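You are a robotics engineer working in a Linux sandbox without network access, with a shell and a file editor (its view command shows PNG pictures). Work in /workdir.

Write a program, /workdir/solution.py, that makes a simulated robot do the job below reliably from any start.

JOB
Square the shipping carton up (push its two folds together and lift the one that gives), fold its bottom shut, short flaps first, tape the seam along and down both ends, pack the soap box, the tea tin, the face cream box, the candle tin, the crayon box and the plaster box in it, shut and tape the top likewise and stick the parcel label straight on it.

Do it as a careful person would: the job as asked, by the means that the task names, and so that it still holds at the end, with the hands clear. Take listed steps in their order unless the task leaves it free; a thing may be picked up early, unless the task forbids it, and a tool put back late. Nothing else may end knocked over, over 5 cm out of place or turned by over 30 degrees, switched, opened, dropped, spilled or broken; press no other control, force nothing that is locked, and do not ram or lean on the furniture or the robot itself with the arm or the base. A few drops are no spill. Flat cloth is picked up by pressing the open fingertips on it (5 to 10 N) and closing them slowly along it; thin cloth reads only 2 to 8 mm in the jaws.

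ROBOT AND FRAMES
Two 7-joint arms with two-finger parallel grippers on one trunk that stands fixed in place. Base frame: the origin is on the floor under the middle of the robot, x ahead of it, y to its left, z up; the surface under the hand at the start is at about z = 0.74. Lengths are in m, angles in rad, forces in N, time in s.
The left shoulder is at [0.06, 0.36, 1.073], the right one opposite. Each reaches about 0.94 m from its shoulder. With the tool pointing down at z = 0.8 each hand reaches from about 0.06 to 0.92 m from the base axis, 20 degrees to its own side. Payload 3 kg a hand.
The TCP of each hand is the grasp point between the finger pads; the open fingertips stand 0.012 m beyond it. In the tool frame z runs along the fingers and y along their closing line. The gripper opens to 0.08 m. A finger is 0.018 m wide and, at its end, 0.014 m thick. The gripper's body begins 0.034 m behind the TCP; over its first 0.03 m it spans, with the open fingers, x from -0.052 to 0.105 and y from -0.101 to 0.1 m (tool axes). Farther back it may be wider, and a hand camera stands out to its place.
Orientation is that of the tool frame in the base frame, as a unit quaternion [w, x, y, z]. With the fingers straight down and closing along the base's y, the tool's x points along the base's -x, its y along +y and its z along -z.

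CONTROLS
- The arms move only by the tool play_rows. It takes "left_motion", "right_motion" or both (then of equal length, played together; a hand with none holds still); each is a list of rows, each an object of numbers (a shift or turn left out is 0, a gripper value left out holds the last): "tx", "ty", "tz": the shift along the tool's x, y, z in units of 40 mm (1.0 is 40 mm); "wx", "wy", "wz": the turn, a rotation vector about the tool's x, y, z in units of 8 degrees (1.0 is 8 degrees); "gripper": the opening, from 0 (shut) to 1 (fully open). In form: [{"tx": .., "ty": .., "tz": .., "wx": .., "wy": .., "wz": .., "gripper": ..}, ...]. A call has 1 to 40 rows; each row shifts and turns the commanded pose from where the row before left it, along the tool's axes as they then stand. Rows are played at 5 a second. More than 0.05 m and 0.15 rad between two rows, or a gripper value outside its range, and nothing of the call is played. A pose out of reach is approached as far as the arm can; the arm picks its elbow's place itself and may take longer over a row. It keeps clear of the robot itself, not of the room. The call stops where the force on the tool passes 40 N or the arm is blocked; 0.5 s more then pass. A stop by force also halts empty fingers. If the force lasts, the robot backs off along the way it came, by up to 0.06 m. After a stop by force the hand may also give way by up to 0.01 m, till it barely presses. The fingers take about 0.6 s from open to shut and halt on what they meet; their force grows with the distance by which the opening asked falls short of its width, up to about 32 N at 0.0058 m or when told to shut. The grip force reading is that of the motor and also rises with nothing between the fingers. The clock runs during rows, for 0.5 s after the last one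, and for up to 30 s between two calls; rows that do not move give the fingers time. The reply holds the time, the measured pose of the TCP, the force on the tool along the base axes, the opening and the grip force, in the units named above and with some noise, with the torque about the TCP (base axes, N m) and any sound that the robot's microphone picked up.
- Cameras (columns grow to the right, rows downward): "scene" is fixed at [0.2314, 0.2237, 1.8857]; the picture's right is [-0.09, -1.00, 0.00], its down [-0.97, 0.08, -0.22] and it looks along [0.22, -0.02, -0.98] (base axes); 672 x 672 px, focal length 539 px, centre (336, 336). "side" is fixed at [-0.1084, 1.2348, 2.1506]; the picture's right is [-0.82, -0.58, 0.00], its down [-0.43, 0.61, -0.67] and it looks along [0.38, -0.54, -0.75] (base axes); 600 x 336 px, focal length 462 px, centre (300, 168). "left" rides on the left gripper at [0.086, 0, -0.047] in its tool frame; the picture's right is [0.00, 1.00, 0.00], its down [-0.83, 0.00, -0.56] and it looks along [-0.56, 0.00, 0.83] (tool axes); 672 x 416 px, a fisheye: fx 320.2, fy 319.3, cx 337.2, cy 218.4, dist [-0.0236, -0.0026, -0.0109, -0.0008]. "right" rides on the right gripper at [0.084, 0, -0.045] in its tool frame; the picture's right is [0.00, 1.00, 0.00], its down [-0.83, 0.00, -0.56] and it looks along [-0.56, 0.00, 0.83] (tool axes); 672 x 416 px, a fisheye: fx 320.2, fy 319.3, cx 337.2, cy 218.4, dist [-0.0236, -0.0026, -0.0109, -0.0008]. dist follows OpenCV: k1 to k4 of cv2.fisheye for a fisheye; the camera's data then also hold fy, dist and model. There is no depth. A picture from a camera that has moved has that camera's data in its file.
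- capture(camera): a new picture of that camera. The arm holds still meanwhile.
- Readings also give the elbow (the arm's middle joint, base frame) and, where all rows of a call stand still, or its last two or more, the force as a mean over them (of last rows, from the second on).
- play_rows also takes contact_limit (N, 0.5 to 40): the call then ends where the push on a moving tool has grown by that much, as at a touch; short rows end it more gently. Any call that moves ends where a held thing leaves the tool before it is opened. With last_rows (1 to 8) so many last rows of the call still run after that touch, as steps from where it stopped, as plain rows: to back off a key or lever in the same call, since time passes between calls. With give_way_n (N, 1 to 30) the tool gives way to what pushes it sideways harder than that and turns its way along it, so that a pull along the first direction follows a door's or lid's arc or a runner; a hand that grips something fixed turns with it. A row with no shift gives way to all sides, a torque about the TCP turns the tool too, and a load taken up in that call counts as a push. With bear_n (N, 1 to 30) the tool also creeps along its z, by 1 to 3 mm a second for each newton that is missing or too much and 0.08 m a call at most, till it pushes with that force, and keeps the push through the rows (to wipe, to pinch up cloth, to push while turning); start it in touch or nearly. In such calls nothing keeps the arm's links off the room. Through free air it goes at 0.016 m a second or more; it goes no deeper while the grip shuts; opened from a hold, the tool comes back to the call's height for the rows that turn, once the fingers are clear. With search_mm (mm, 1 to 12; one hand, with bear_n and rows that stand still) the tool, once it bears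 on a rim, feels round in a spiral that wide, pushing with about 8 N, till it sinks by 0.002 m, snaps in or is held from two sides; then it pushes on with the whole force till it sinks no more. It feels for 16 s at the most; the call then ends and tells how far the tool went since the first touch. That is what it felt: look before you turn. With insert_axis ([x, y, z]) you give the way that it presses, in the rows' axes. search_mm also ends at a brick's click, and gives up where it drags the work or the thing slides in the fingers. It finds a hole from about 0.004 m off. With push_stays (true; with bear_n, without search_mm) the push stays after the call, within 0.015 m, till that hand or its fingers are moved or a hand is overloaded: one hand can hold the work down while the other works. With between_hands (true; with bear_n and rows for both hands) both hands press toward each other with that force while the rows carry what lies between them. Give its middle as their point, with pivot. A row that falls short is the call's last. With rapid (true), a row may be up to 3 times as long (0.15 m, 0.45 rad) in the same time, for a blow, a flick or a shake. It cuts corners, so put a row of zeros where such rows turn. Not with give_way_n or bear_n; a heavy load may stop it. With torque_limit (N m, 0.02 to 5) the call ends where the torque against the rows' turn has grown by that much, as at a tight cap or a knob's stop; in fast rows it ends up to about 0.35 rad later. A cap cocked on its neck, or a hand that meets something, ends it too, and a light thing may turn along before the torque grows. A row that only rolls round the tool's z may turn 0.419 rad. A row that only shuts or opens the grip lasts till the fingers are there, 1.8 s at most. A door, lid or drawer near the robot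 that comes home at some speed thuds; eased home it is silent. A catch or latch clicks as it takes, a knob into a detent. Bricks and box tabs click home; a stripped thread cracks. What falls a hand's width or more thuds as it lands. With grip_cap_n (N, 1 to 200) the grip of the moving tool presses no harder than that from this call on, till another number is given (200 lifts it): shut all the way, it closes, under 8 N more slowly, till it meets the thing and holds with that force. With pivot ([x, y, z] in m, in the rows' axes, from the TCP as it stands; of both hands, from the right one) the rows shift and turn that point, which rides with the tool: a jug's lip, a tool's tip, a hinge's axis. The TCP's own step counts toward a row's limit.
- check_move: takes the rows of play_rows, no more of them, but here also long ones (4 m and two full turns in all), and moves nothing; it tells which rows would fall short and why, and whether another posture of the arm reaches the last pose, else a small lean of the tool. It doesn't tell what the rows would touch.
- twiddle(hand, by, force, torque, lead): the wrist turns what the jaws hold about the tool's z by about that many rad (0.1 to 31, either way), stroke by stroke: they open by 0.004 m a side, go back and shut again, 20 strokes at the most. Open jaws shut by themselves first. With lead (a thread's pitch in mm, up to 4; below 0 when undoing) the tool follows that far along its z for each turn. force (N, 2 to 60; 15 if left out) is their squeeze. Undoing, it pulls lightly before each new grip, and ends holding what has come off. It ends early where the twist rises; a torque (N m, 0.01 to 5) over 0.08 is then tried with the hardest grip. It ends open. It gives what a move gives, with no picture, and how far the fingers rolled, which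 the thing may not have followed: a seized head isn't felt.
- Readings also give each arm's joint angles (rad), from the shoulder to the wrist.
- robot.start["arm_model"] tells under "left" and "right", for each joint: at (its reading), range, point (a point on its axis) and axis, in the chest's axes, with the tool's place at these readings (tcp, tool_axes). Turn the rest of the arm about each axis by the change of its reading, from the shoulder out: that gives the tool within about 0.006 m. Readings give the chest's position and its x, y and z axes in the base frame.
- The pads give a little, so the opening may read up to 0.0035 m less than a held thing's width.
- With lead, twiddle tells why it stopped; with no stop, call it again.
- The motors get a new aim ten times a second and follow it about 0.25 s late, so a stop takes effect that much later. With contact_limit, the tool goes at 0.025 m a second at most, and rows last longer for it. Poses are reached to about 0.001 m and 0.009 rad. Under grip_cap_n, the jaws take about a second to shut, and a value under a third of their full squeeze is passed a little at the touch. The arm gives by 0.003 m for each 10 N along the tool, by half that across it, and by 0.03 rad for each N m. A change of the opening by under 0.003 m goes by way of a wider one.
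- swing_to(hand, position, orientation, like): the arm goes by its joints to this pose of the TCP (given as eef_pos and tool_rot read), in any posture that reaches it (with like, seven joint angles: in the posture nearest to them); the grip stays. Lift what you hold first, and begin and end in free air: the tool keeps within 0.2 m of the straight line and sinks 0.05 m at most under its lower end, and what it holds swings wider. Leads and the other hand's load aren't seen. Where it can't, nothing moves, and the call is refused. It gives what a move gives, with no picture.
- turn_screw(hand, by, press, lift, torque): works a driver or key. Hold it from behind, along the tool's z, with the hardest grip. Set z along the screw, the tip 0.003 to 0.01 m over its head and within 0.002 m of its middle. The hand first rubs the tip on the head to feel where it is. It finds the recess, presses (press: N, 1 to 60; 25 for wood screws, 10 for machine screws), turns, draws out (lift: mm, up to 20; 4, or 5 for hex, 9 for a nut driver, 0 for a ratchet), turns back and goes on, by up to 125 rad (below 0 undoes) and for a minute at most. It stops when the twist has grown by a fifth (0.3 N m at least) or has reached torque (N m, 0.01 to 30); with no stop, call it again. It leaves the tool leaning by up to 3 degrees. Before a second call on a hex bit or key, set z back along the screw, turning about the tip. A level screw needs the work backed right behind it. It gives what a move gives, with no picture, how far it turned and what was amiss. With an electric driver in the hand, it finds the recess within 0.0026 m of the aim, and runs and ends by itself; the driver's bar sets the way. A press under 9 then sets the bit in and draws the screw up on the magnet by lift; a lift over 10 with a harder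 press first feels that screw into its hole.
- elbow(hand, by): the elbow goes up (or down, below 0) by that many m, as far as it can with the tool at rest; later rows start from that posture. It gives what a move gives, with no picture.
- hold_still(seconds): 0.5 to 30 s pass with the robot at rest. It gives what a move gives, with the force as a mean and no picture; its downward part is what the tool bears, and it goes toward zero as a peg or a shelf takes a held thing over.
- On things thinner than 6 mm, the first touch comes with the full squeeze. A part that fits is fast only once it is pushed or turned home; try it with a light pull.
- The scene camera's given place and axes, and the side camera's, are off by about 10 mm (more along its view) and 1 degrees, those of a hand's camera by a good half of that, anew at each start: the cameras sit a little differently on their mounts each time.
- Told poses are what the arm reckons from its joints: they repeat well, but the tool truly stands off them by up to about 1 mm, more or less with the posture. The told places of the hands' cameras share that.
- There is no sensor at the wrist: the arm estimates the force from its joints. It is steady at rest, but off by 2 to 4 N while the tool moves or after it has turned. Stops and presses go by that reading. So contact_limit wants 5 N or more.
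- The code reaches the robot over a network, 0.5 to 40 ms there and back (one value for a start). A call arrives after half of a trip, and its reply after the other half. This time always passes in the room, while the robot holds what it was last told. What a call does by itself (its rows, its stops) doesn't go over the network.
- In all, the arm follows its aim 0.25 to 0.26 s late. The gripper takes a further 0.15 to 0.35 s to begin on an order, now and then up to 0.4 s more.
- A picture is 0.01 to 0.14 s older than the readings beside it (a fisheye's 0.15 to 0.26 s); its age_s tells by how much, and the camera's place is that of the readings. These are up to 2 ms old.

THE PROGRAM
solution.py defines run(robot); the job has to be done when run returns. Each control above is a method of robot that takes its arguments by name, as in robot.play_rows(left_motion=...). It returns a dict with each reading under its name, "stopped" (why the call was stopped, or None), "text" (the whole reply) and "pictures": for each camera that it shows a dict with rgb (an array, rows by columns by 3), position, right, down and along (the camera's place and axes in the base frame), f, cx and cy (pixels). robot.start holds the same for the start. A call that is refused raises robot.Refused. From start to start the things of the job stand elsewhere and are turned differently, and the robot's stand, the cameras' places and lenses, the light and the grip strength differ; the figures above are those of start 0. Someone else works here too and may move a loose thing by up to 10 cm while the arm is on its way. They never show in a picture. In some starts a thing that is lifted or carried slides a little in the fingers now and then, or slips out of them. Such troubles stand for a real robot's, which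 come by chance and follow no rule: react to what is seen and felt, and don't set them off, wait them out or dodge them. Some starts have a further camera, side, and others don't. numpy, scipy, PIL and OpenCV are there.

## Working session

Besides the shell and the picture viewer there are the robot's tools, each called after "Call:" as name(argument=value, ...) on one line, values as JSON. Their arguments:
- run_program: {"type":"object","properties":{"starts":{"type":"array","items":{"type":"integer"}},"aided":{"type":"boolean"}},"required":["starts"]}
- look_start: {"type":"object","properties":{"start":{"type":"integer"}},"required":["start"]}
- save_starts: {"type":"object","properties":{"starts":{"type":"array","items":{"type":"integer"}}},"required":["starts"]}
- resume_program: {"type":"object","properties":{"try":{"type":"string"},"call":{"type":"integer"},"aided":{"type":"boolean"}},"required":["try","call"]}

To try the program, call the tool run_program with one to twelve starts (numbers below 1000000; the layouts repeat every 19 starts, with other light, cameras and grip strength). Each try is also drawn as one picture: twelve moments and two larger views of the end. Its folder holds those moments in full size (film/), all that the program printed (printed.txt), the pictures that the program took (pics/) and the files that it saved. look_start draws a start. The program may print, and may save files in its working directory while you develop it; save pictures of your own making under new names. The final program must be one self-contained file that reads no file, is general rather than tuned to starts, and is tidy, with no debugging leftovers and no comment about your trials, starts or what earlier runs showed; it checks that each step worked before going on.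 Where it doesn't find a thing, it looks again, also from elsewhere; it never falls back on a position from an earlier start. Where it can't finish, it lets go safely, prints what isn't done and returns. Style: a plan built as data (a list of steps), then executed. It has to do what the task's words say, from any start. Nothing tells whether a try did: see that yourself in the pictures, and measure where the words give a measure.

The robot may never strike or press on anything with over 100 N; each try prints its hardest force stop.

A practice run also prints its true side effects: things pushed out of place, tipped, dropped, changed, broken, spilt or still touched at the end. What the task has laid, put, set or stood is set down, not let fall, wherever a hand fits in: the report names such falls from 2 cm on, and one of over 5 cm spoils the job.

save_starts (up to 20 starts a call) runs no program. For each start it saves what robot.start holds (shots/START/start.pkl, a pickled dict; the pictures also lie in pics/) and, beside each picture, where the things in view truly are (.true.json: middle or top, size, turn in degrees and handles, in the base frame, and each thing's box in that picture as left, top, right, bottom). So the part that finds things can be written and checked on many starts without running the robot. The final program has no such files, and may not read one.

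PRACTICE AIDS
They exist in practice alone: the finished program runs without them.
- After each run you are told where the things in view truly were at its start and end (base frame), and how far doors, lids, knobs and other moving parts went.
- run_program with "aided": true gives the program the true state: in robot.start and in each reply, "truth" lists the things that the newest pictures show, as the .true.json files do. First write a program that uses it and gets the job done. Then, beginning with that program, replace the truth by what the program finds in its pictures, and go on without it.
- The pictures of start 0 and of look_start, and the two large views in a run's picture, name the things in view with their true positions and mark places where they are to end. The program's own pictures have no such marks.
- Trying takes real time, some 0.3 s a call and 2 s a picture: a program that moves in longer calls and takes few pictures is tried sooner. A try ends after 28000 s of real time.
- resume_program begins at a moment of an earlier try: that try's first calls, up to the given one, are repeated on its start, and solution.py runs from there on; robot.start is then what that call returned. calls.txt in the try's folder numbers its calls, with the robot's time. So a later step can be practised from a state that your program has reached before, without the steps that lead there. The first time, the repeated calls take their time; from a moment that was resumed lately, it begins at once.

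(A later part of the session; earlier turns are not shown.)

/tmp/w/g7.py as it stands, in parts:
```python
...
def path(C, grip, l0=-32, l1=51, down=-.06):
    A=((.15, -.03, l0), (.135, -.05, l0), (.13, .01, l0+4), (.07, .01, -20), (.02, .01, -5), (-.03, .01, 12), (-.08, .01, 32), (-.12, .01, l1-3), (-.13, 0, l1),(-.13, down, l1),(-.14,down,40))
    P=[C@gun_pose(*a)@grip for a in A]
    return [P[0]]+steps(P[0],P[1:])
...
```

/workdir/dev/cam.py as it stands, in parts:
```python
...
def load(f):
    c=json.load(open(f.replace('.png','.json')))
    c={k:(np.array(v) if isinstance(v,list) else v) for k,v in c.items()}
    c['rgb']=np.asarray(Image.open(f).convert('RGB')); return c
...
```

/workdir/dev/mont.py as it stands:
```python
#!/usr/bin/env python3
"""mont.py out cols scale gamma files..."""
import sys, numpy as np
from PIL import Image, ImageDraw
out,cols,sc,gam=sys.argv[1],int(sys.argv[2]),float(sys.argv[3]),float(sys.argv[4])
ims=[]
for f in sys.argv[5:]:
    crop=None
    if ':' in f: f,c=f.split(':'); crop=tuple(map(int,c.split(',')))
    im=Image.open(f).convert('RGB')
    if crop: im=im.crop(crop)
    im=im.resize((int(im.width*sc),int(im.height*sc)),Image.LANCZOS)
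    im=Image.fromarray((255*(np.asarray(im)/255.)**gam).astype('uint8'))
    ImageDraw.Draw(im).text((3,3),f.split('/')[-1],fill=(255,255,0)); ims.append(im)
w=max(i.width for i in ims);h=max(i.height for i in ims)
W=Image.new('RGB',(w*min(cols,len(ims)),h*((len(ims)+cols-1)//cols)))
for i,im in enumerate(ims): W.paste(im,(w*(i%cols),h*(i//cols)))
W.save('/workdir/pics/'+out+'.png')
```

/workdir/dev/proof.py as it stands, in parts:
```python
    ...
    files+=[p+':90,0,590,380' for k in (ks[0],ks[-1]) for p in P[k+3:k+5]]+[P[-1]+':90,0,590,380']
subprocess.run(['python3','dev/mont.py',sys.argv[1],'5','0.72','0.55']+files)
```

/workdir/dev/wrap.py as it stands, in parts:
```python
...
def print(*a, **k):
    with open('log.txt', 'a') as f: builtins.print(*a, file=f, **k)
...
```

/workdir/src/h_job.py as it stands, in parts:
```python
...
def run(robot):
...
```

```bash
cd /workdir; python3 - <<'E'
import glob,os,subprocess
files=['runs/091_start1043/pics/%s.png'%n for n in ('171_left','172_right','180_left','181_right')]
subprocess.run(['python3','dev/mont.py','m91a','2','0.9','0.55']+files)
for s in (1034,1035,1036,1037,1038,1039,1040,1041,1042,1043,1044,1052):
    P=sorted((os.path.basename(p)[:-4] for p in glob.glob(f'runs/091_start{s}/pics/*.png')),key=lambda p:int(p.split('_')[0]))
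    print(s,' '.join(p.replace('_left','L').replace('_right','R') for p in P[-32:]))
E
grep -n -i "stop\|block" runs/091_start1043/calls.txt | tail -20; sed -n 525,565p runs/091_start1043/calls.txt | cut -c1-220
```

```text
1034 319L 324L 333R 342L 345L 350L 355R 368L 373L 378L 384R 392L 402L 403R 411L 412R 419L 420R 443R 446R 482R 486L 487R 490L 491R 494R 505L 518L 556L 557R 559L 560R
1035 395R 398L 399R 402L 403R 409L 410R 414L 417L 422L 427R 436L 446L 447R 454L 455R 463L 464R 486R 489R 526R 529L 530R 533L 534R 537R 548L 556L 590L 591R 593L 594R
1036 368L 373L 378R 387L 390L 395L 400R 413L 416L 421L 426R 434L 448L 449R 456L 457R 465L 466R 488R 491R 528R 531L 532R 535L 536R 539R 550L 563L 600L 601R 603L 604R
1037 339L 344L 349R 358L 363L 368L 373R 386L 389L 394L 399R 408L 420L 421R 429L 430R 437L 438R 457R 460R 498R 501L 502R 505L 506R 513R 522L 527L 566L 567R 569L 570R
1038 312L 318L 323R 331L 335L 342L 347R 360L 363L 368L 373R 382L 391L 392R 400L 401R 408L 409R 428R 431R 467R 470L 471R 474L 475R 478R 490L 495L 531L 532R 534L 535R
1039 481R 484L 485R 488L 489R 492L 493R 497L 500L 507L 512R 520L 531L 532R 539L 540R 548L 549R 567R 570R 610R 613L 614R 617L 618R 621R 633L 649L 685L 686R 688L 689R
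1040 331L 336L 342R 350L 353L 358L 364R 376L 379L 384L 392R 403L 414L 415R 422L 423R 431L 432R 451R 454R 491R 495L 496R 499L 500R 506R 517L 527L 568L 569R 571L 572R
1041 351L 356L 361R 370L 373L 378L 383R 396L 399L 406L 412R 420L 427L 428R 436L 437R 444L 445R 464R 467R 505R 508L 509R 512L 513R 516R 528L 540L 577L 578R 580L 581R
1042 381L 386L 391R 400L 403L 408L 413R 426L 429L 434L 439R 448L 457L 458R 465L 466R 474L 475R 493R 497R 532R 535L 536R 543L 544R 547R 558L 570L 607L 608R 611L 612R
1043 326R 335L 340L 345L 351R 363L 366L 374L 379R 387L 397L 398R 405L 406R 414L 415R 434R 437R 476R 482L 483R 486L 487R 490R 500L 511L 530L 531R 558L 559R 561L 562R
1044 362L 369L 374R 383L 386L 391L 396R 409L 412L 417L 422R 431L 440L 441R 449L 450R 457L 458R 480R 483R 521R 524L 525R 528L 529R 532R 545L 557L 592L 593R 595L 596R
1052 327L 335L 340R 348L 351L 356L 362R 374L 377L 383L 388R 396L 404L 405R 414L 415R 423L 424R 446R 449R 489R 492L 493R 496L 497R 500R 509L 520L 557L 558R 560L 561R
```

View /workdir/pics/m91a.png

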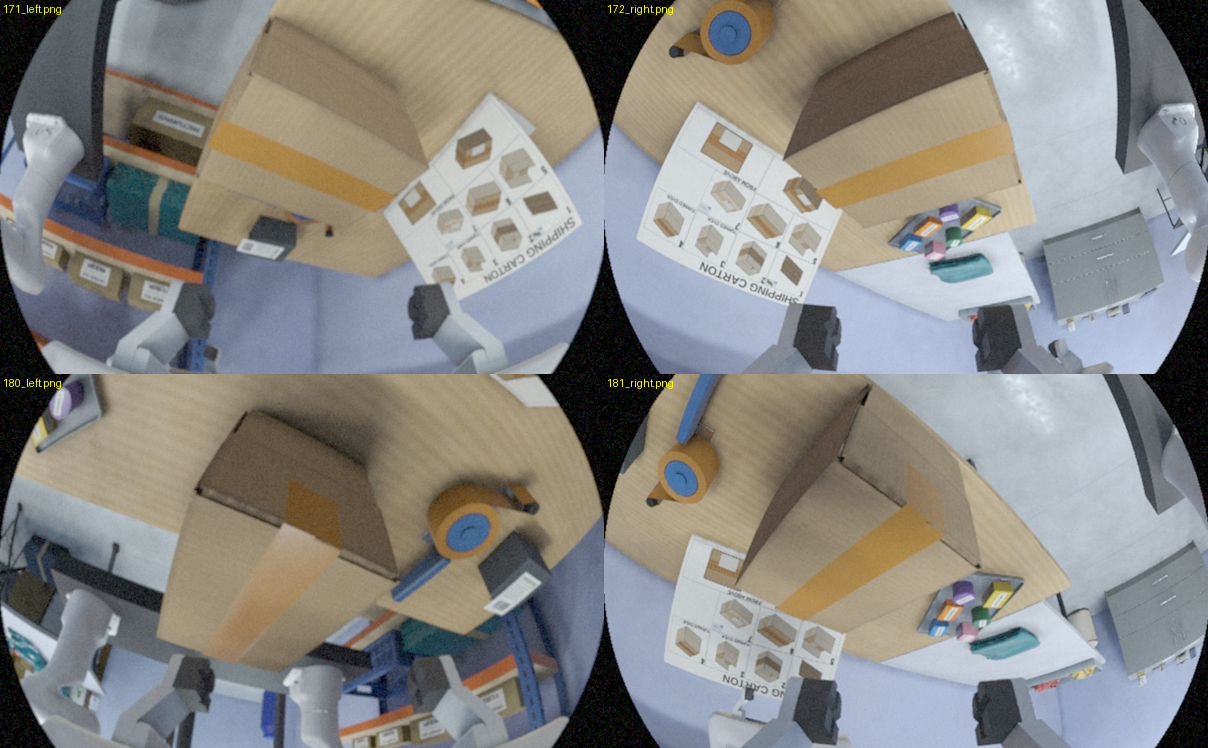

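```bash
cd /workdir; python3 - <<'E'
import subprocess
pick={1034:392,1035:436,1036:434,1037:408,1038:382,1039:520,1040:403,1041:420,1042:448,1043:387,1044:431,1052:396}
files=[f'runs/091_start{s}/pics/{n}_left.png' for s,n in pick.items()]
subprocess.run(['python3','dev/mont.py','m91b','3','0.85','0.55']+files)
E
wc -l runs/091_start1043/calls.txt; tail -70 runs/091_start1043/calls.txt | cut -c1-200; ls runs/091_start1043/film
```

```text
512 runs/091_start1043/calls.txt
443 731.7 s hold_still
444 731.7 s capture
445 735.2 s play_rows
446 736.1 s play_rows
447 738.2 s play_rows
448 739.3 s play_rows
449 740.4 s play_rows
450 743.5 s play_rows
451 745.0 s play_rows
452 746.0 s hold_still
453 746.0 s capture
454 747.7 s play_rows
455 752.4 s swing_to
456 754.2 s swing_to
457 756.2 s swing_to
458 756.9 s play_rows
459 759.0 s play_rows
460 760.9 s play_rows
461 762.0 s hold_still
462 762.0 s capture
463 764.6 s play_rows
464 766.0 s play_rows
465 766.7 s play_rows
466 767.6 s play_rows
467 768.5 s play_rows
468 769.2 s play_rows
469 770.3 s play_rows
470 773.0 s play_rows
471 777.0 s play_rows
472 780.1 s swing_to
473 781.4 s play_rows
474 782.5 s play_rows
475 785.6 s play_rows
476 789.5 s play_rows
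477 790.3 s swing_to
478 791.0 s play_rows
479 792.0 s hold_still
480 792.0 s capture
481 792.1 s capture
482 795.4 s play_rows
483 796.6 s play_rows
484 798.4 s play_rows
485 799.1 s play_rows
486 799.8 s play_rows
487 800.7 s play_rows
488 801.6 s play_rows
489 803.4 s play_rows
490 804.6 s play_rows
491 805.3 s play_rows
492 806.0 s play_rows
493 806.7 s play_rows
494 807.7 s play_rows
495 808.6 s play_rows
496 809.3 s play_rows
497 811.0 s play_rows
498 812.3 s play_rows
499 813.2 s play_rows
500 813.9 s play_rows
501 814.6 s play_rows
502 815.5 s play_rows
503 816.2 s play_rows
504 818.0 s play_rows
505 818.9 s play_rows
506 821.4 s play_rows
507 822.4 s hold_still
508 822.4 s capture
509 822.4 s capture
510 824.6 s hold_still
511 824.6 s capture
512 824.6 s capture
00_0s.png
01_41s.png
02_80s.png
03_110s.png
04_150s.png
05_193s.png
06_266s.png
07_330s.png
08_414s.png
09_515s.png
10_708s.png
11_825s.png
```

View /workdir/pics/m91b.png

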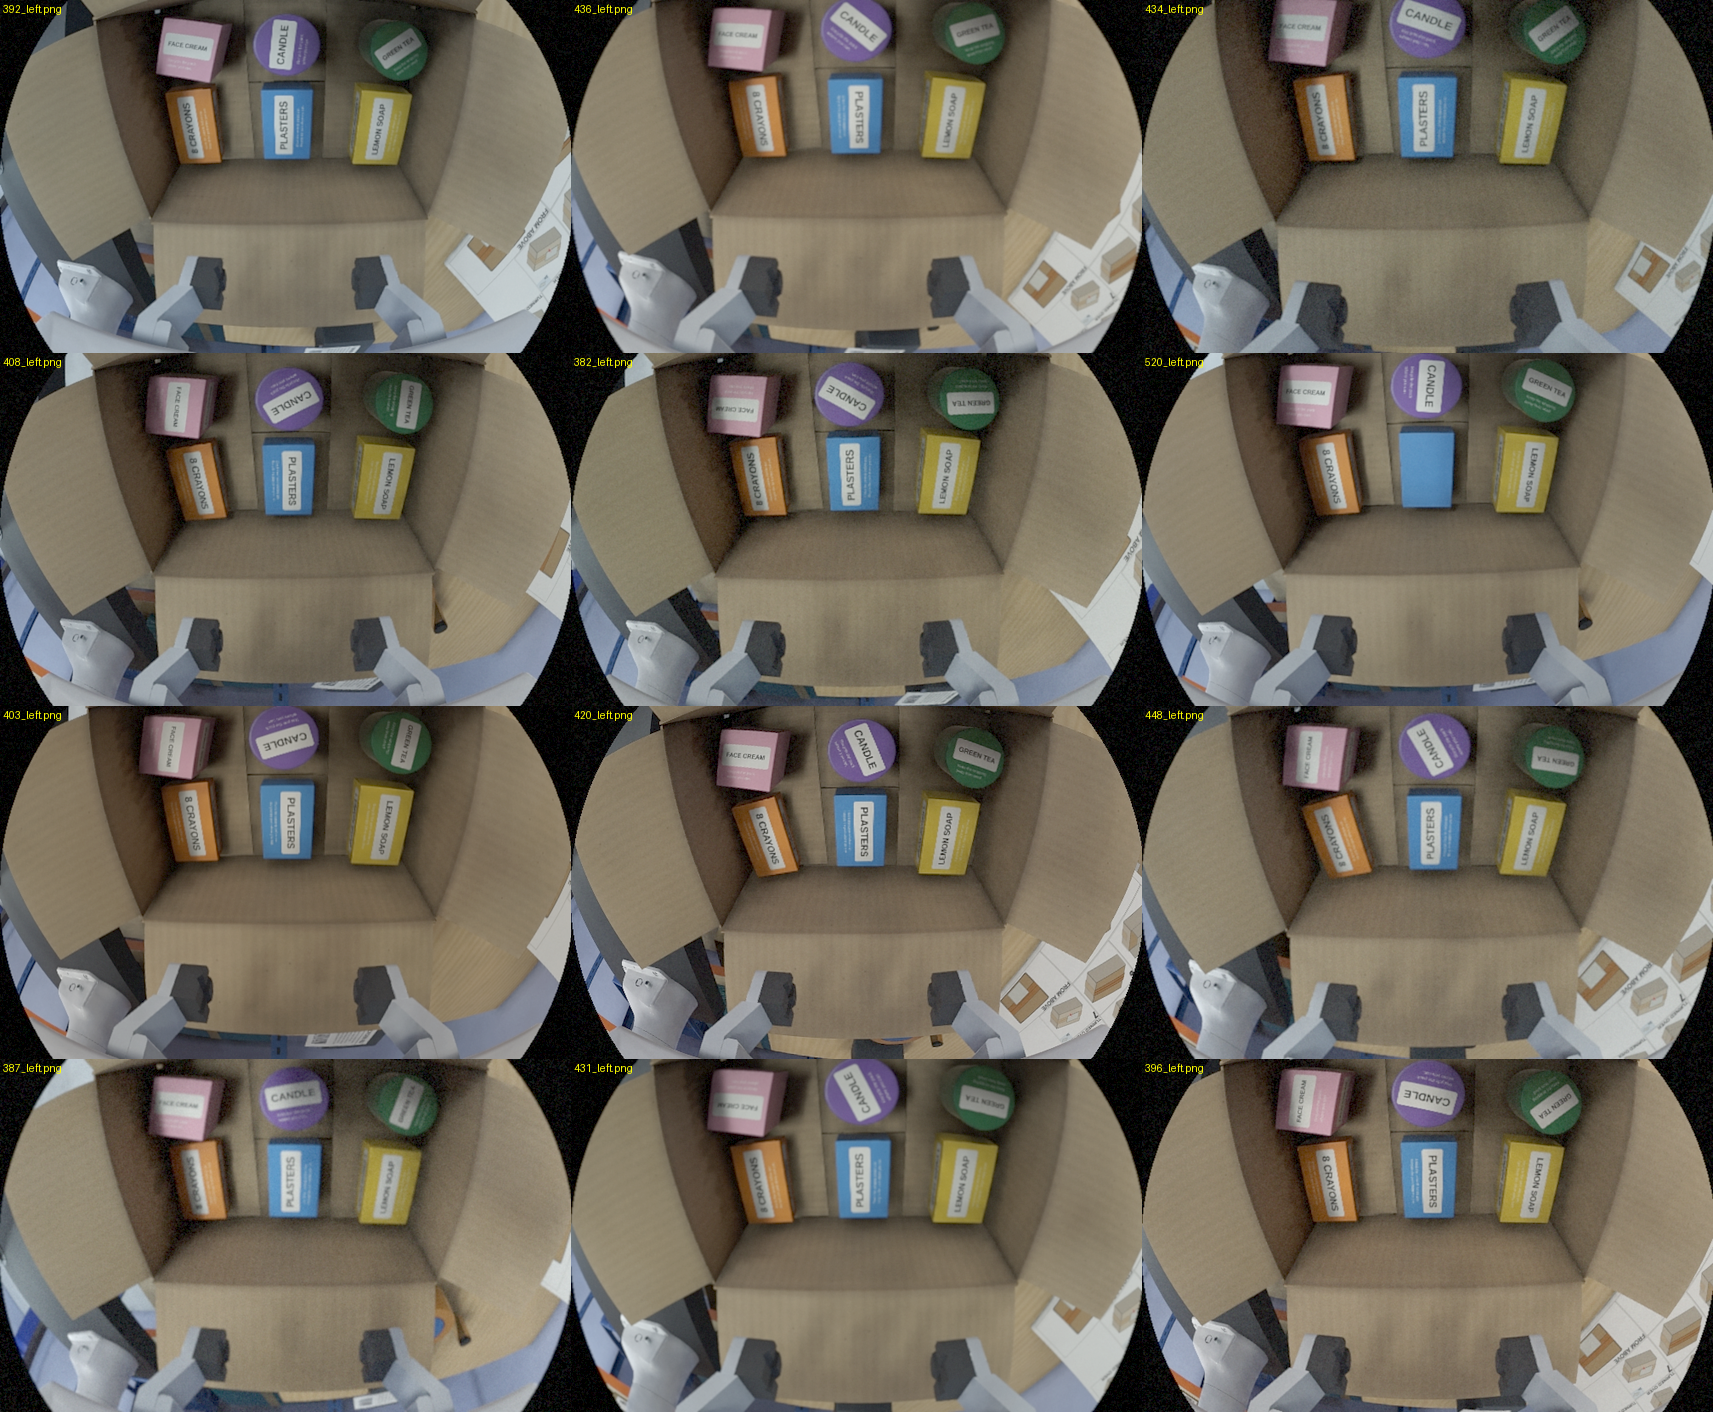

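```bash
cd /workdir; python3 - <<'E'
import glob,os,subprocess,json
P=sorted(glob.glob('runs/091_start1039/pics/*.png'),key=lambda p:int(os.path.basename(p).split('_')[0]))
sel=[p for p in P if 370<=int(os.path.basename(p).split('_')[0])<=512]
for p in sel:
    j=p[:-4]+'.json'
    pos=json.load(open(j)).get('position') if os.path.exists(j) else None
    print(os.path.basename(p),pos)
E
```

```text
370_left.png [0.737, 0.5877, 0.8007]
375_right.png [0.3671, -0.2343, 1.1434]
388_left.png [0.538, 0.1079, 0.9801]
393_left.png [0.7765, 0.494, 0.894]
398_left.png [0.7787, 0.4955, 0.8037]
408_left.png [0.4068, 0.2711, 1.0715]
409_right.png [0.4041, -0.1723, 1.0718]
414_left.png [0.5387, 0.1085, 0.9824]
417_left.png [0.3345, 0.5004, 1.2267]
418_right.png [0.3349, -0.0687, 1.2277]
421_left.png [0.4642, 0.5501, 1.2312]
422_right.png [0.4714, 0.102, 1.226]
425_left.png [0.434, 0.7251, 1.1856]
426_right.png [0.4465, 0.0264, 1.1935]
429_left.png [0.4465, 0.2956, 1.1922]
430_right.png [0.4854, -0.2284, 1.2115]
433_left.png [0.4712, 0.2793, 1.2389]
434_right.png [0.3896, -0.1996, 1.2175]
438_left.png [0.7491, 0.3898, 0.9812]
441_left.png [0.8223, 0.494, 0.9812]
450_left.png [0.8001, 0.4595, 0.8922]
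455_left.png [0.8076, 0.454, 0.8029]
464_left.png [0.4072, 0.2704, 1.0708]
465_right.png [0.406, -0.172, 1.0716]
469_left.png [0.5385, 0.1086, 0.9815]
472_left.png [0.3352, 0.5009, 1.2267]
473_right.png [0.3356, -0.0685, 1.2272]
480_left.png [0.4643, 0.551, 1.2308]
481_right.png [0.4719, 0.1011, 1.226]
484_left.png [0.4334, 0.7256, 1.1861]
485_right.png [0.4461, 0.0258, 1.1937]
488_left.png [0.4461, 0.2961, 1.1926]
489_right.png [0.4845, -0.2288, 1.2116]
492_left.png [0.4698, 0.2798, 1.239]
493_right.png [0.3886, -0.2009, 1.2174]
497_left.png [0.7571, 0.3902, 0.9815]
500_left.png [0.83, 0.4942, 0.9808]
507_left.png [0.8051, 0.4622, 0.8034]
512_right.png [0.3707, -0.2329, 1.1427]
```

```bash
cd /workdir; python3 dev/mont.py m91c 2 0.95 0.55 runs/091_start1043/pics/511_left.png runs/091_start1043/pics/530_left.png runs/091_start1043/pics/531_right.png runs/091_start1043/pics/558_left.png; grep -n "def press_label" -A48 solution.py
```

```text
2579:    def press_label(self):
2580-        """Smooths the label from its middle outward, by opening the fingers on it."""
2581-        rig = self.rig
2582-        rig.reach(right=self.watch("right", 0.42))
2583-        for y in (0, -0.025, 0.025):
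2584-            spot = self.label_place() @ fingertip((0, y, 0), axes(-Z, Y))
2585-            rig.rise("left", by=0.02, jaws={"left": 0})
2586-            rig.reach(left=[lifted(spot, 0.015), spot])
2587-            rig.bear("left", spot, 8)
2588-            rig.jaws("left", OPEN)
2589-        rig.rise("left")
2590-
2591-    def check_label(self):
2592-        label = inv(self.see_carton().frame) @ self.locate("label", self.seen_label, self.label_place(), *HANDS)
2593-        if abs(wrap(yaw_of(label), 180)) > 6 or abs(label[1, 3]) > (WIDTH - LABEL_WIDTH) / 2 + 2 * CARD:
2594-            self.flaws.append("get the label straight on the top")
2595-
2596-
2597-# ---------------------------------------------------------------------------- the plan
2598-
2599-# After a trouble the work goes on from so many steps back; the hand named in keeps holds on meanwhile.
2600-Step = namedtuple("Step", "title action arguments back keeps", defaults=[(), 0, None])
2601-TRIES = 6
2602-
2603-
2604-def shutting(part, depth):
2605-    return [Step(f"fold the {part}'s short flaps", Job.fold_short, (depth,)),
2606-            Step(f"fold the {part}'s long flaps", Job.fold_long),
2607-            Step(f"see that the {part} is shut", Job.see_seam, back=1),
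2608-            Step("take the tape gun", Job.take_gun, back=1, keeps="left"),
2609-            Step(f"start the tape on the {part}'s far end", Job.start_tape, back=2, keeps="left"),
2610-            Step(f"tape the {part}'s seam and near end", Job.run_tape),
2611-            Step("put the tape gun back", Job.return_gun, keeps="right"),
2612-            Step(f"check the {part}'s tape", Job.check_tape, (part,), back=6)]
2613-
2614-
2615-PLAN = [
2616-    Step("find the things", Job.survey),
2617-    Step("make room for taping", Job.nudge_leaflet),
2618-    Step("make room round the flat carton", Job.lay_out),
2619-    Step("square the carton up", Job.square, back=1),
2620-    Step("turn its bottom up", Job.upturn),
2621-    Step("bring it into the tape gun's reach", Job.bring),
2622-    *shutting("bottom", 128),
2623-    Step("turn the carton upright", Job.turn_upright),
2624-    Step("bring it into the tape gun's reach", Job.bring),
2625-    Step("spread the top's short flaps", Job.spread, (SHORT,)),
2626-    Step("spread the top's long flaps", Job.spread, (LONG,)),
2627-    *(Step(f"pack the {item.name}", Job.pack, (item,)) for item in ITEMS),
```

View /workdir/runs/091_start1043/film.png

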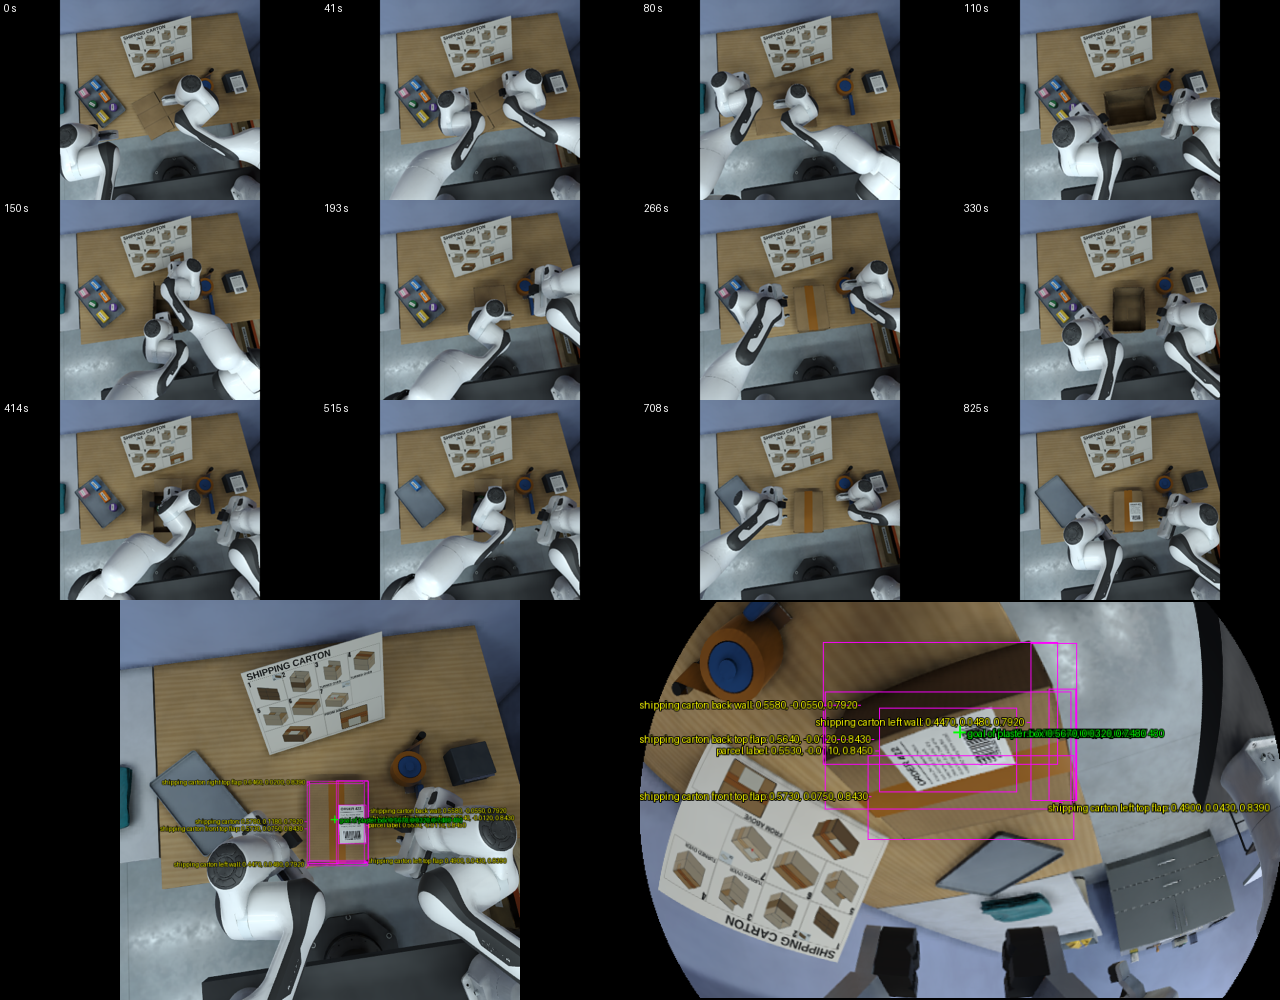

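View /workdir/pics/m91c.png

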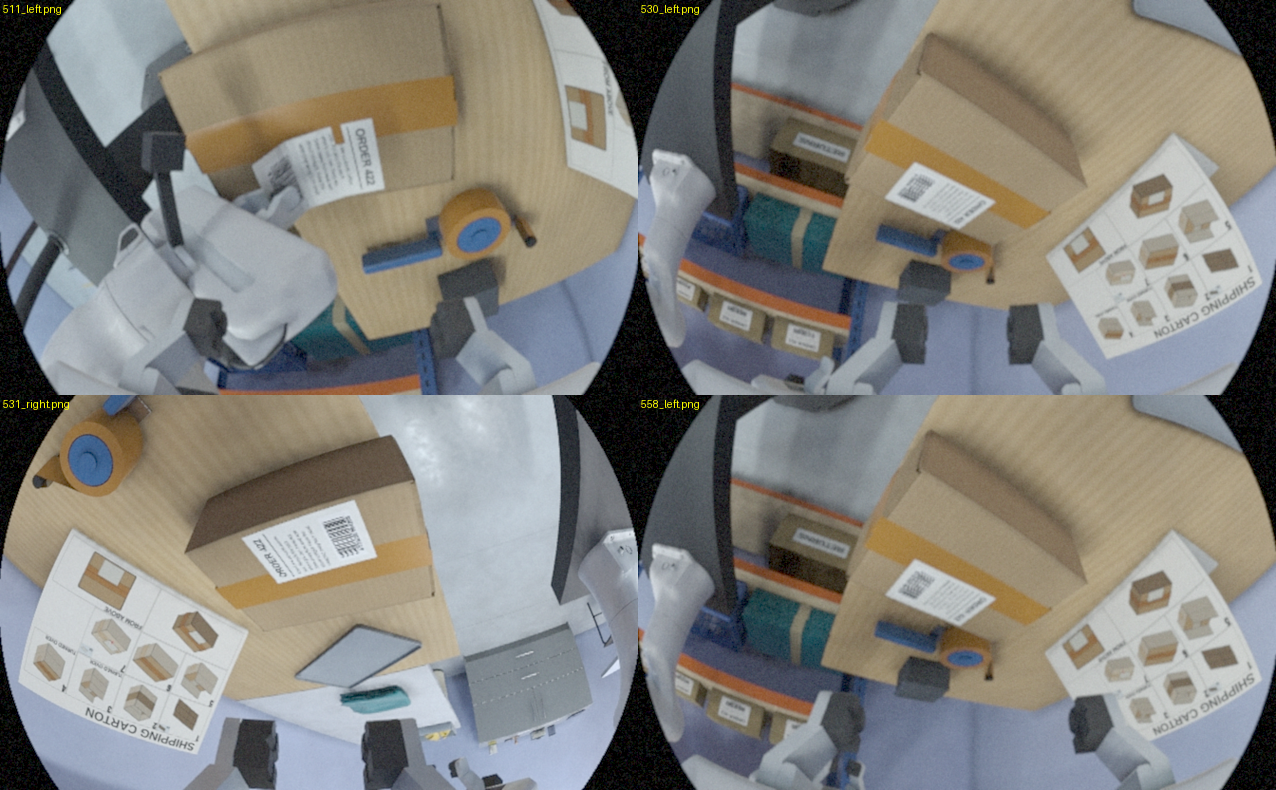

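```bash
cd /workdir; d=runs/091_start1039/pics; python3 dev/mont.py m91d 3 0.8 0.55 $d/393_left.png $d/398_left.png $d/421_left.png $d/438_left.png $d/450_left.png $d/455_left.png $d/480_left.png $d/497_left.png $d/507_left.png
```

```text
(no output)
```

View /workdir/pics/m91d.png

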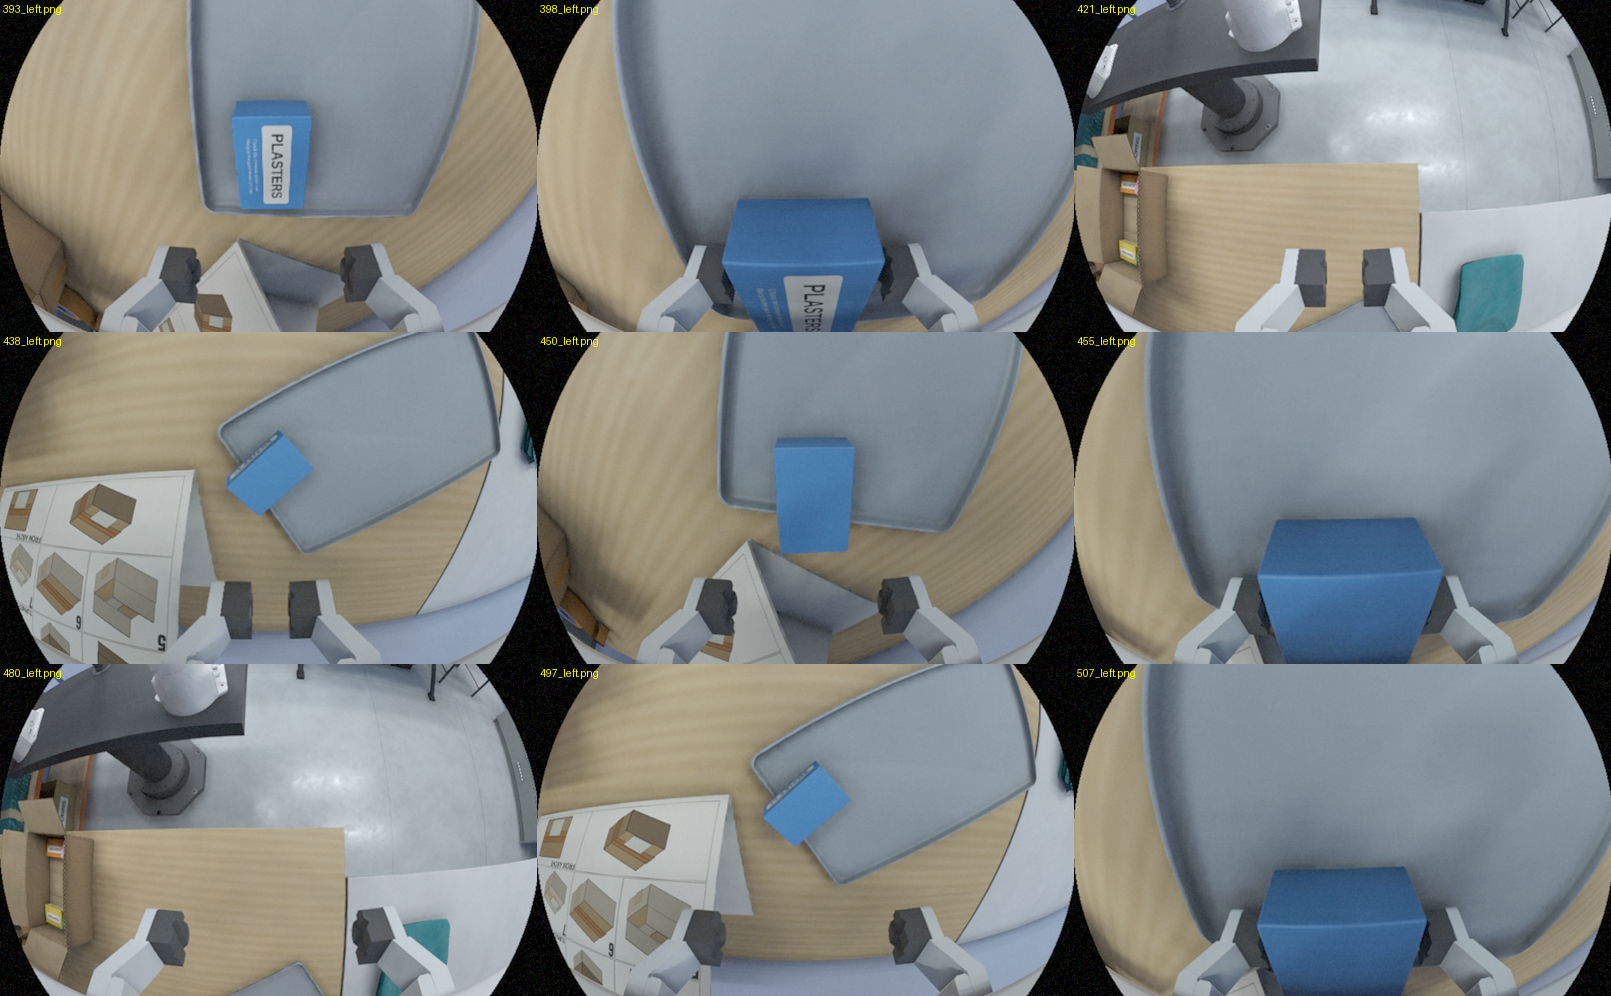

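```bash
cd /workdir; cp solution.py bak/solution_final_091.py; md5sum solution.py; cat build; sed -n 2505,2578p solution.py; sed -n 2627,2668p solution.py
```

```text
7ff97684ccf0030ba4e4dfb087d297cd  solution.py
#!/bin/bash
# build [dev parts...] -> solution.py
cd /workdir; cat src/*.py "$@" > solution.py; python3 -m py_compile solution.py && rm -rf __pycache__ && wc -l solution.py
            if not self.lies_inside(item):
                raise Trouble(f"the {item.name} is not seen in the carton")
        del self.items[item.name]

    # ------------------------------------------------------------------------ labelling

    def label_place(self):
        return self.carton.frame @ LABEL_PLACE

    def seen_label(self, views, raised=False):
        place = self.label_place()
        return find_label(views, place[2, 3], raised, **around(place, 0.14))

    def take_label(self):
        """Peels the label off the feeder by the end that stands out."""
        rig, self.carton_home = self.rig, None
        if "right" in self.put_down:
            return
        rig.reach(self.watch("left"), look_pose(self.label[:3, 3], -45, 64, 0.22), jaws={"right": LABEL_JAWS})
        self.label = self.locate("label", lambda views: find_label(views, **around(self.label, 0.2)),
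                                 self.label, "right")
        rig.room["feeder"], self.pinch = feeder_boxes(self.label), LABEL_PINCH
        over, before, under, grip, *peeled = self.label @ LABEL_SCOOP
        rig.reach(right=[over, before, under, grip])
        rig.go(right=before)
        rig.go(right=[under, under, under, grip], speed=0.05)
        self.pinch_label()
        rig.go(right=peeled, speed=0.06)

    def pinch_label(self):
        for opening in (0.005, 0):
            self.rig.jaws("right", opening)
        self.rig.load["right"] = np.array(beads((0, 0, 0.03), (0, 0, 0.09), 0.04))
        self.put_down["right"] = lambda: self.lower_label(self.label)

    def lower_label(self, place):
        """Lowers the label till all of it lies on the place but the end that is held."""
        over, low = (lifted(place @ self.pinch, z) for z in (0.13, LABEL_RAISED))
        self.rig.reach(right=[over, low])
        self.rig.go(right=low, speed=0.08)

    def offer_label(self):
        """Tries the label on the carton, to see how it lies in the fingers."""
        rig = self.rig
        if "right" not in self.put_down:  # it was let go, but may have stuck to a finger
            self.pinch_label()
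        rig.reach(left=self.watch("left"))
        self.locate_carton("left")
        place = self.label_place()
        self.lower_label(place)
        for bearing, slope in ((-105, 58), (-120, 68), (-90, 50)):
            rig.reach(left=look_pose(place[:3, 3], yaw_of(place) + bearing, slope, 0.27))
            label = self.seen_label(self.eyes.snap("left"), raised=True)
            if label is not None:
                break
        else:
            self.release("right", LABEL_JAWS)
            raise Trouble("the label is not in the fingers")
        self.tries["label"] += 1
        if self.tries["label"] < 3 and np.greater(apart(label, place), (0.025, 3.5)).any():
            self.pinch = inv(label) @ place @ self.pinch
            raise Trouble("the label lies askew")

    def lay_label(self):
        """The left hand pins the label's far end on the carton before the right one lets go."""
        rig, place = self.rig, self.label_place()
        if "right" in self.put_down:
            pin = place @ fingertip((0.042, 0, 0), turn(Y, 25) @ axes(-Z, X), x=FINGER_WIDTH / 2)
            rig.reach(left=[lifted(pin, 0.06), pin], jaws={"left": 0.02})
            rig.bear("left", pin, 14)
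            self.release("right", 0.016)
        rig.retreat(right=[place @ shift(*by) @ self.pinch for by in ((-0.03, 0, 0.03), (-0.06, -0.06, 0.08))],
                    speed=0.06)

    *(Step(f"pack the {item.name}", Job.pack, (item,)) for item in ITEMS),
    Step("set the top's short flaps upright", Job.gather, (SHORT, 30)),
    Step("set the top's long flaps upright", Job.gather, (LONG, 0)),
    *shutting("top", 120),
    Step("take the label", Job.take_label, keeps="right"),
    Step("hold it straight over the carton", Job.offer_label, back=1, keeps="right"),
    Step("lay it on the carton", Job.lay_label, keeps="right"),
    Step("press the label down", Job.press_label),
    Step("check the label", Job.check_label, back=3),
]


def execute(job, plan, at=0):
    """Works through the plan; returns the steps that are left undone."""
    troubles, failed = Counter(), None
    while at < len(plan):
        step = plan[at]
        try:
            if failed:
                job.recover(failed.keeps)
                failed = None
            step.action(job, *step.arguments)
            at += 1
        except (Trouble, job.rig.robot.Refused) as trouble:
            print(f"Trouble in the step '{step.title}': {trouble}")
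            troubles[at] += 1
            if troubles[at] == TRIES:
                break
            if not failed:
                failed, at = step, at - step.back
    return plan[at:]


def run(robot):
    job = Job(robot)
    undone = [step.title for step in execute(job, PLAN)]
    if undone:
        for hand in HANDS:
            with suppress(Trouble, robot.Refused):
                job.let_go(hand)
    undone = job.flaws + undone
    print("Not done: " + "; ".join(undone) if undone else "The parcel is packed, taped and labelled.")
```

```bash
cd /workdir; grep -n "^class \|^def \|    def " solution.py | sed -n 1,110p | awk '{printf "%s; ", $0}' | tr -s ' '; echo; grep -n "swing_to" solution.py
```

```text
25:class Trouble(Exception):; 29:class FellShort(Trouble):; 33:def vec(*values):; 37:def unit(v):; 41:def sin(angle):; 45:def cos(angle):; 49:def pose(position=(0, 0, 0), rotation=np.eye(3)):; 55:def shift(x=0.0, y=0.0, z=0.0):; 59:def lifted(frame, by):; 63:def turn(axis, angle):; 67:def level(x, y, z, yaw):; 72:def axes(z, x):; 79:def yaw_of(frame):; 83:def wrap(angle, period=360):; 87:def apply(frame, points):; 91:def apart(a, b):; 97:def between(a, b, share):; 103:def sweep(start, end, step):; 108:class Box:; 111: def __init__(self, frame, low, high):; 115: def local(self, points):; 118: def distance(self, points):; 122: def entry(self, eye, points):; 131:class Drum(Box):; 134: def distance(self, points):; 161:class Carton(namedtuple("Carton", "frame skew upper lower taped", defaults=[(0,) * 4, (0,) * 4, False])):; 166: def lying(cls, flat, angle):; 171: def panels(self):; 182: def boxes(self):; 192:class Item(namedtuple("Item", "name colour size shape row side place", defaults=[None])):; 196: def restings(self):; 202: def turns(self):; 206: def box(self):;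 230:def other(hand):; 234:def own_side(hand):; 238:def beads(a, b, radius):; 244:def placed(frame, balls):; 248:def clearances(balls, boxes):; 252:def clearance(balls, boxes):; 256:def spacing(one, two):; 261:def hand_balls(opening=OPEN):; 269:def steps(start, path, speed=TOP_SPEED, spin=TOP_SPIN):; 275:def row_count(a, b, speed, spin):; 280:def by_hand(*paths):; 285:def in_step(*series):; 291:class Arm:; 307: def __init__(self, hand, model, chest):; 318: def frames(self, joints):; 328: def balls(self, joints, carried=NO_BALLS):; 335: def span(self, tool):; 339: def margin(self, joints):; 342: def follow(self, joints, path):; 363: def postures(self, tool):; 397:class Rig:; 400: def __init__(self, robot):; 409: def tool(self, hand):; 413: def joints(self, hand):; 416: def force(self, hand):; 419: def opening(self, hand):; 422: def boxes(self, but=()):; 425: def carried(self, hand):; 428: def body(self, hand, joints=None):; 431: def note(self, reply):; 437: def wait(self, seconds=0.5):; 440: def jaws(self, hand, opening):; 444: def play(self, poses, jaws=None, **options):; 467: def halt(self, hands):; 475: def go(self, left=None, right=None, speed=TOP_SPEED, spin=TOP_SPIN, jaws=None, **options):; 486: def rise(self, *hands, by=0.06, **options):; 489: def retreat(self, **paths):; 494: def bear(self, hand, onto, force):; 505: def reach(self, left=None, right=None, jaws=None):; 509: def off(by):; 524: def anchor(self, hand):; 532: def ways(self, paths):; 545: def travel(self, ways, jaws):; 568: def swing_to(self, hand, tool, posture):; 582: def swing(self, hand, posture, splits=2):; 599: def strain(self, hand, trail, miss):; 608: def effort(self, hand, path):; 616: def easiest(self, hand, paths, costs=None):; 627: def crowding(self, hand, trail, alone, every=1, room=0.025):;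 636: def shortfall(gaps):; 643: def jostling(self, hand, work, other_work):; 654: def way(self, hand, path, alone, other_work):; 675: def ways_by_rows(self, hand, work, alone):; 686: def ways_by_swings(self, hand, work, alone):; 713: def routes(start, goal):; 735:class View:; 738: def __init__(self, picture, hand, robot_balls):; 757: def eye(self):; 760: def correct(self, mount, wood):; 771: def colour(self, name, pixels):; 774: def bent(self, angle):; 777: def pixels(self, points):; 783: def rays(self, pixels):; 790: def sees(self, points, solids=()):; 796: def depths(self, solids):; 802: def edge(self, pixels, normals):; 809: def across(self, pieces):; 814: def along(self, pieces):; 822:def sample(image, pixels):; 827:def oblong(x0, y0, x1, y1, z=0.0):; 831:def disc(centre, radius):; 835:def line(a, b, step=0.005):; 841:def outline(corners, step=0.005):; 845:def fit(views, model, values, spans, rounds=(1, 0.35, 0.12, 0.04)):; 875:def quality_of(fitted):; 879:def fit_frame(views, frame, pieces, solids=(), reach=0.012, angle=5):; 881: def model(x, y, yaw):; 
530:            self.swing_to(hand, self.aim[hand], posture)
568:    def swing_to(self, hand, tool, posture):
572:            self.note(self.robot.swing_to(hand=hand, position=tool[:3, 3].tolist(), orientation=[w, x, y, z],
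591:        if (slim or not splits) and self.swing_to(hand, tools[-1], posture):
```

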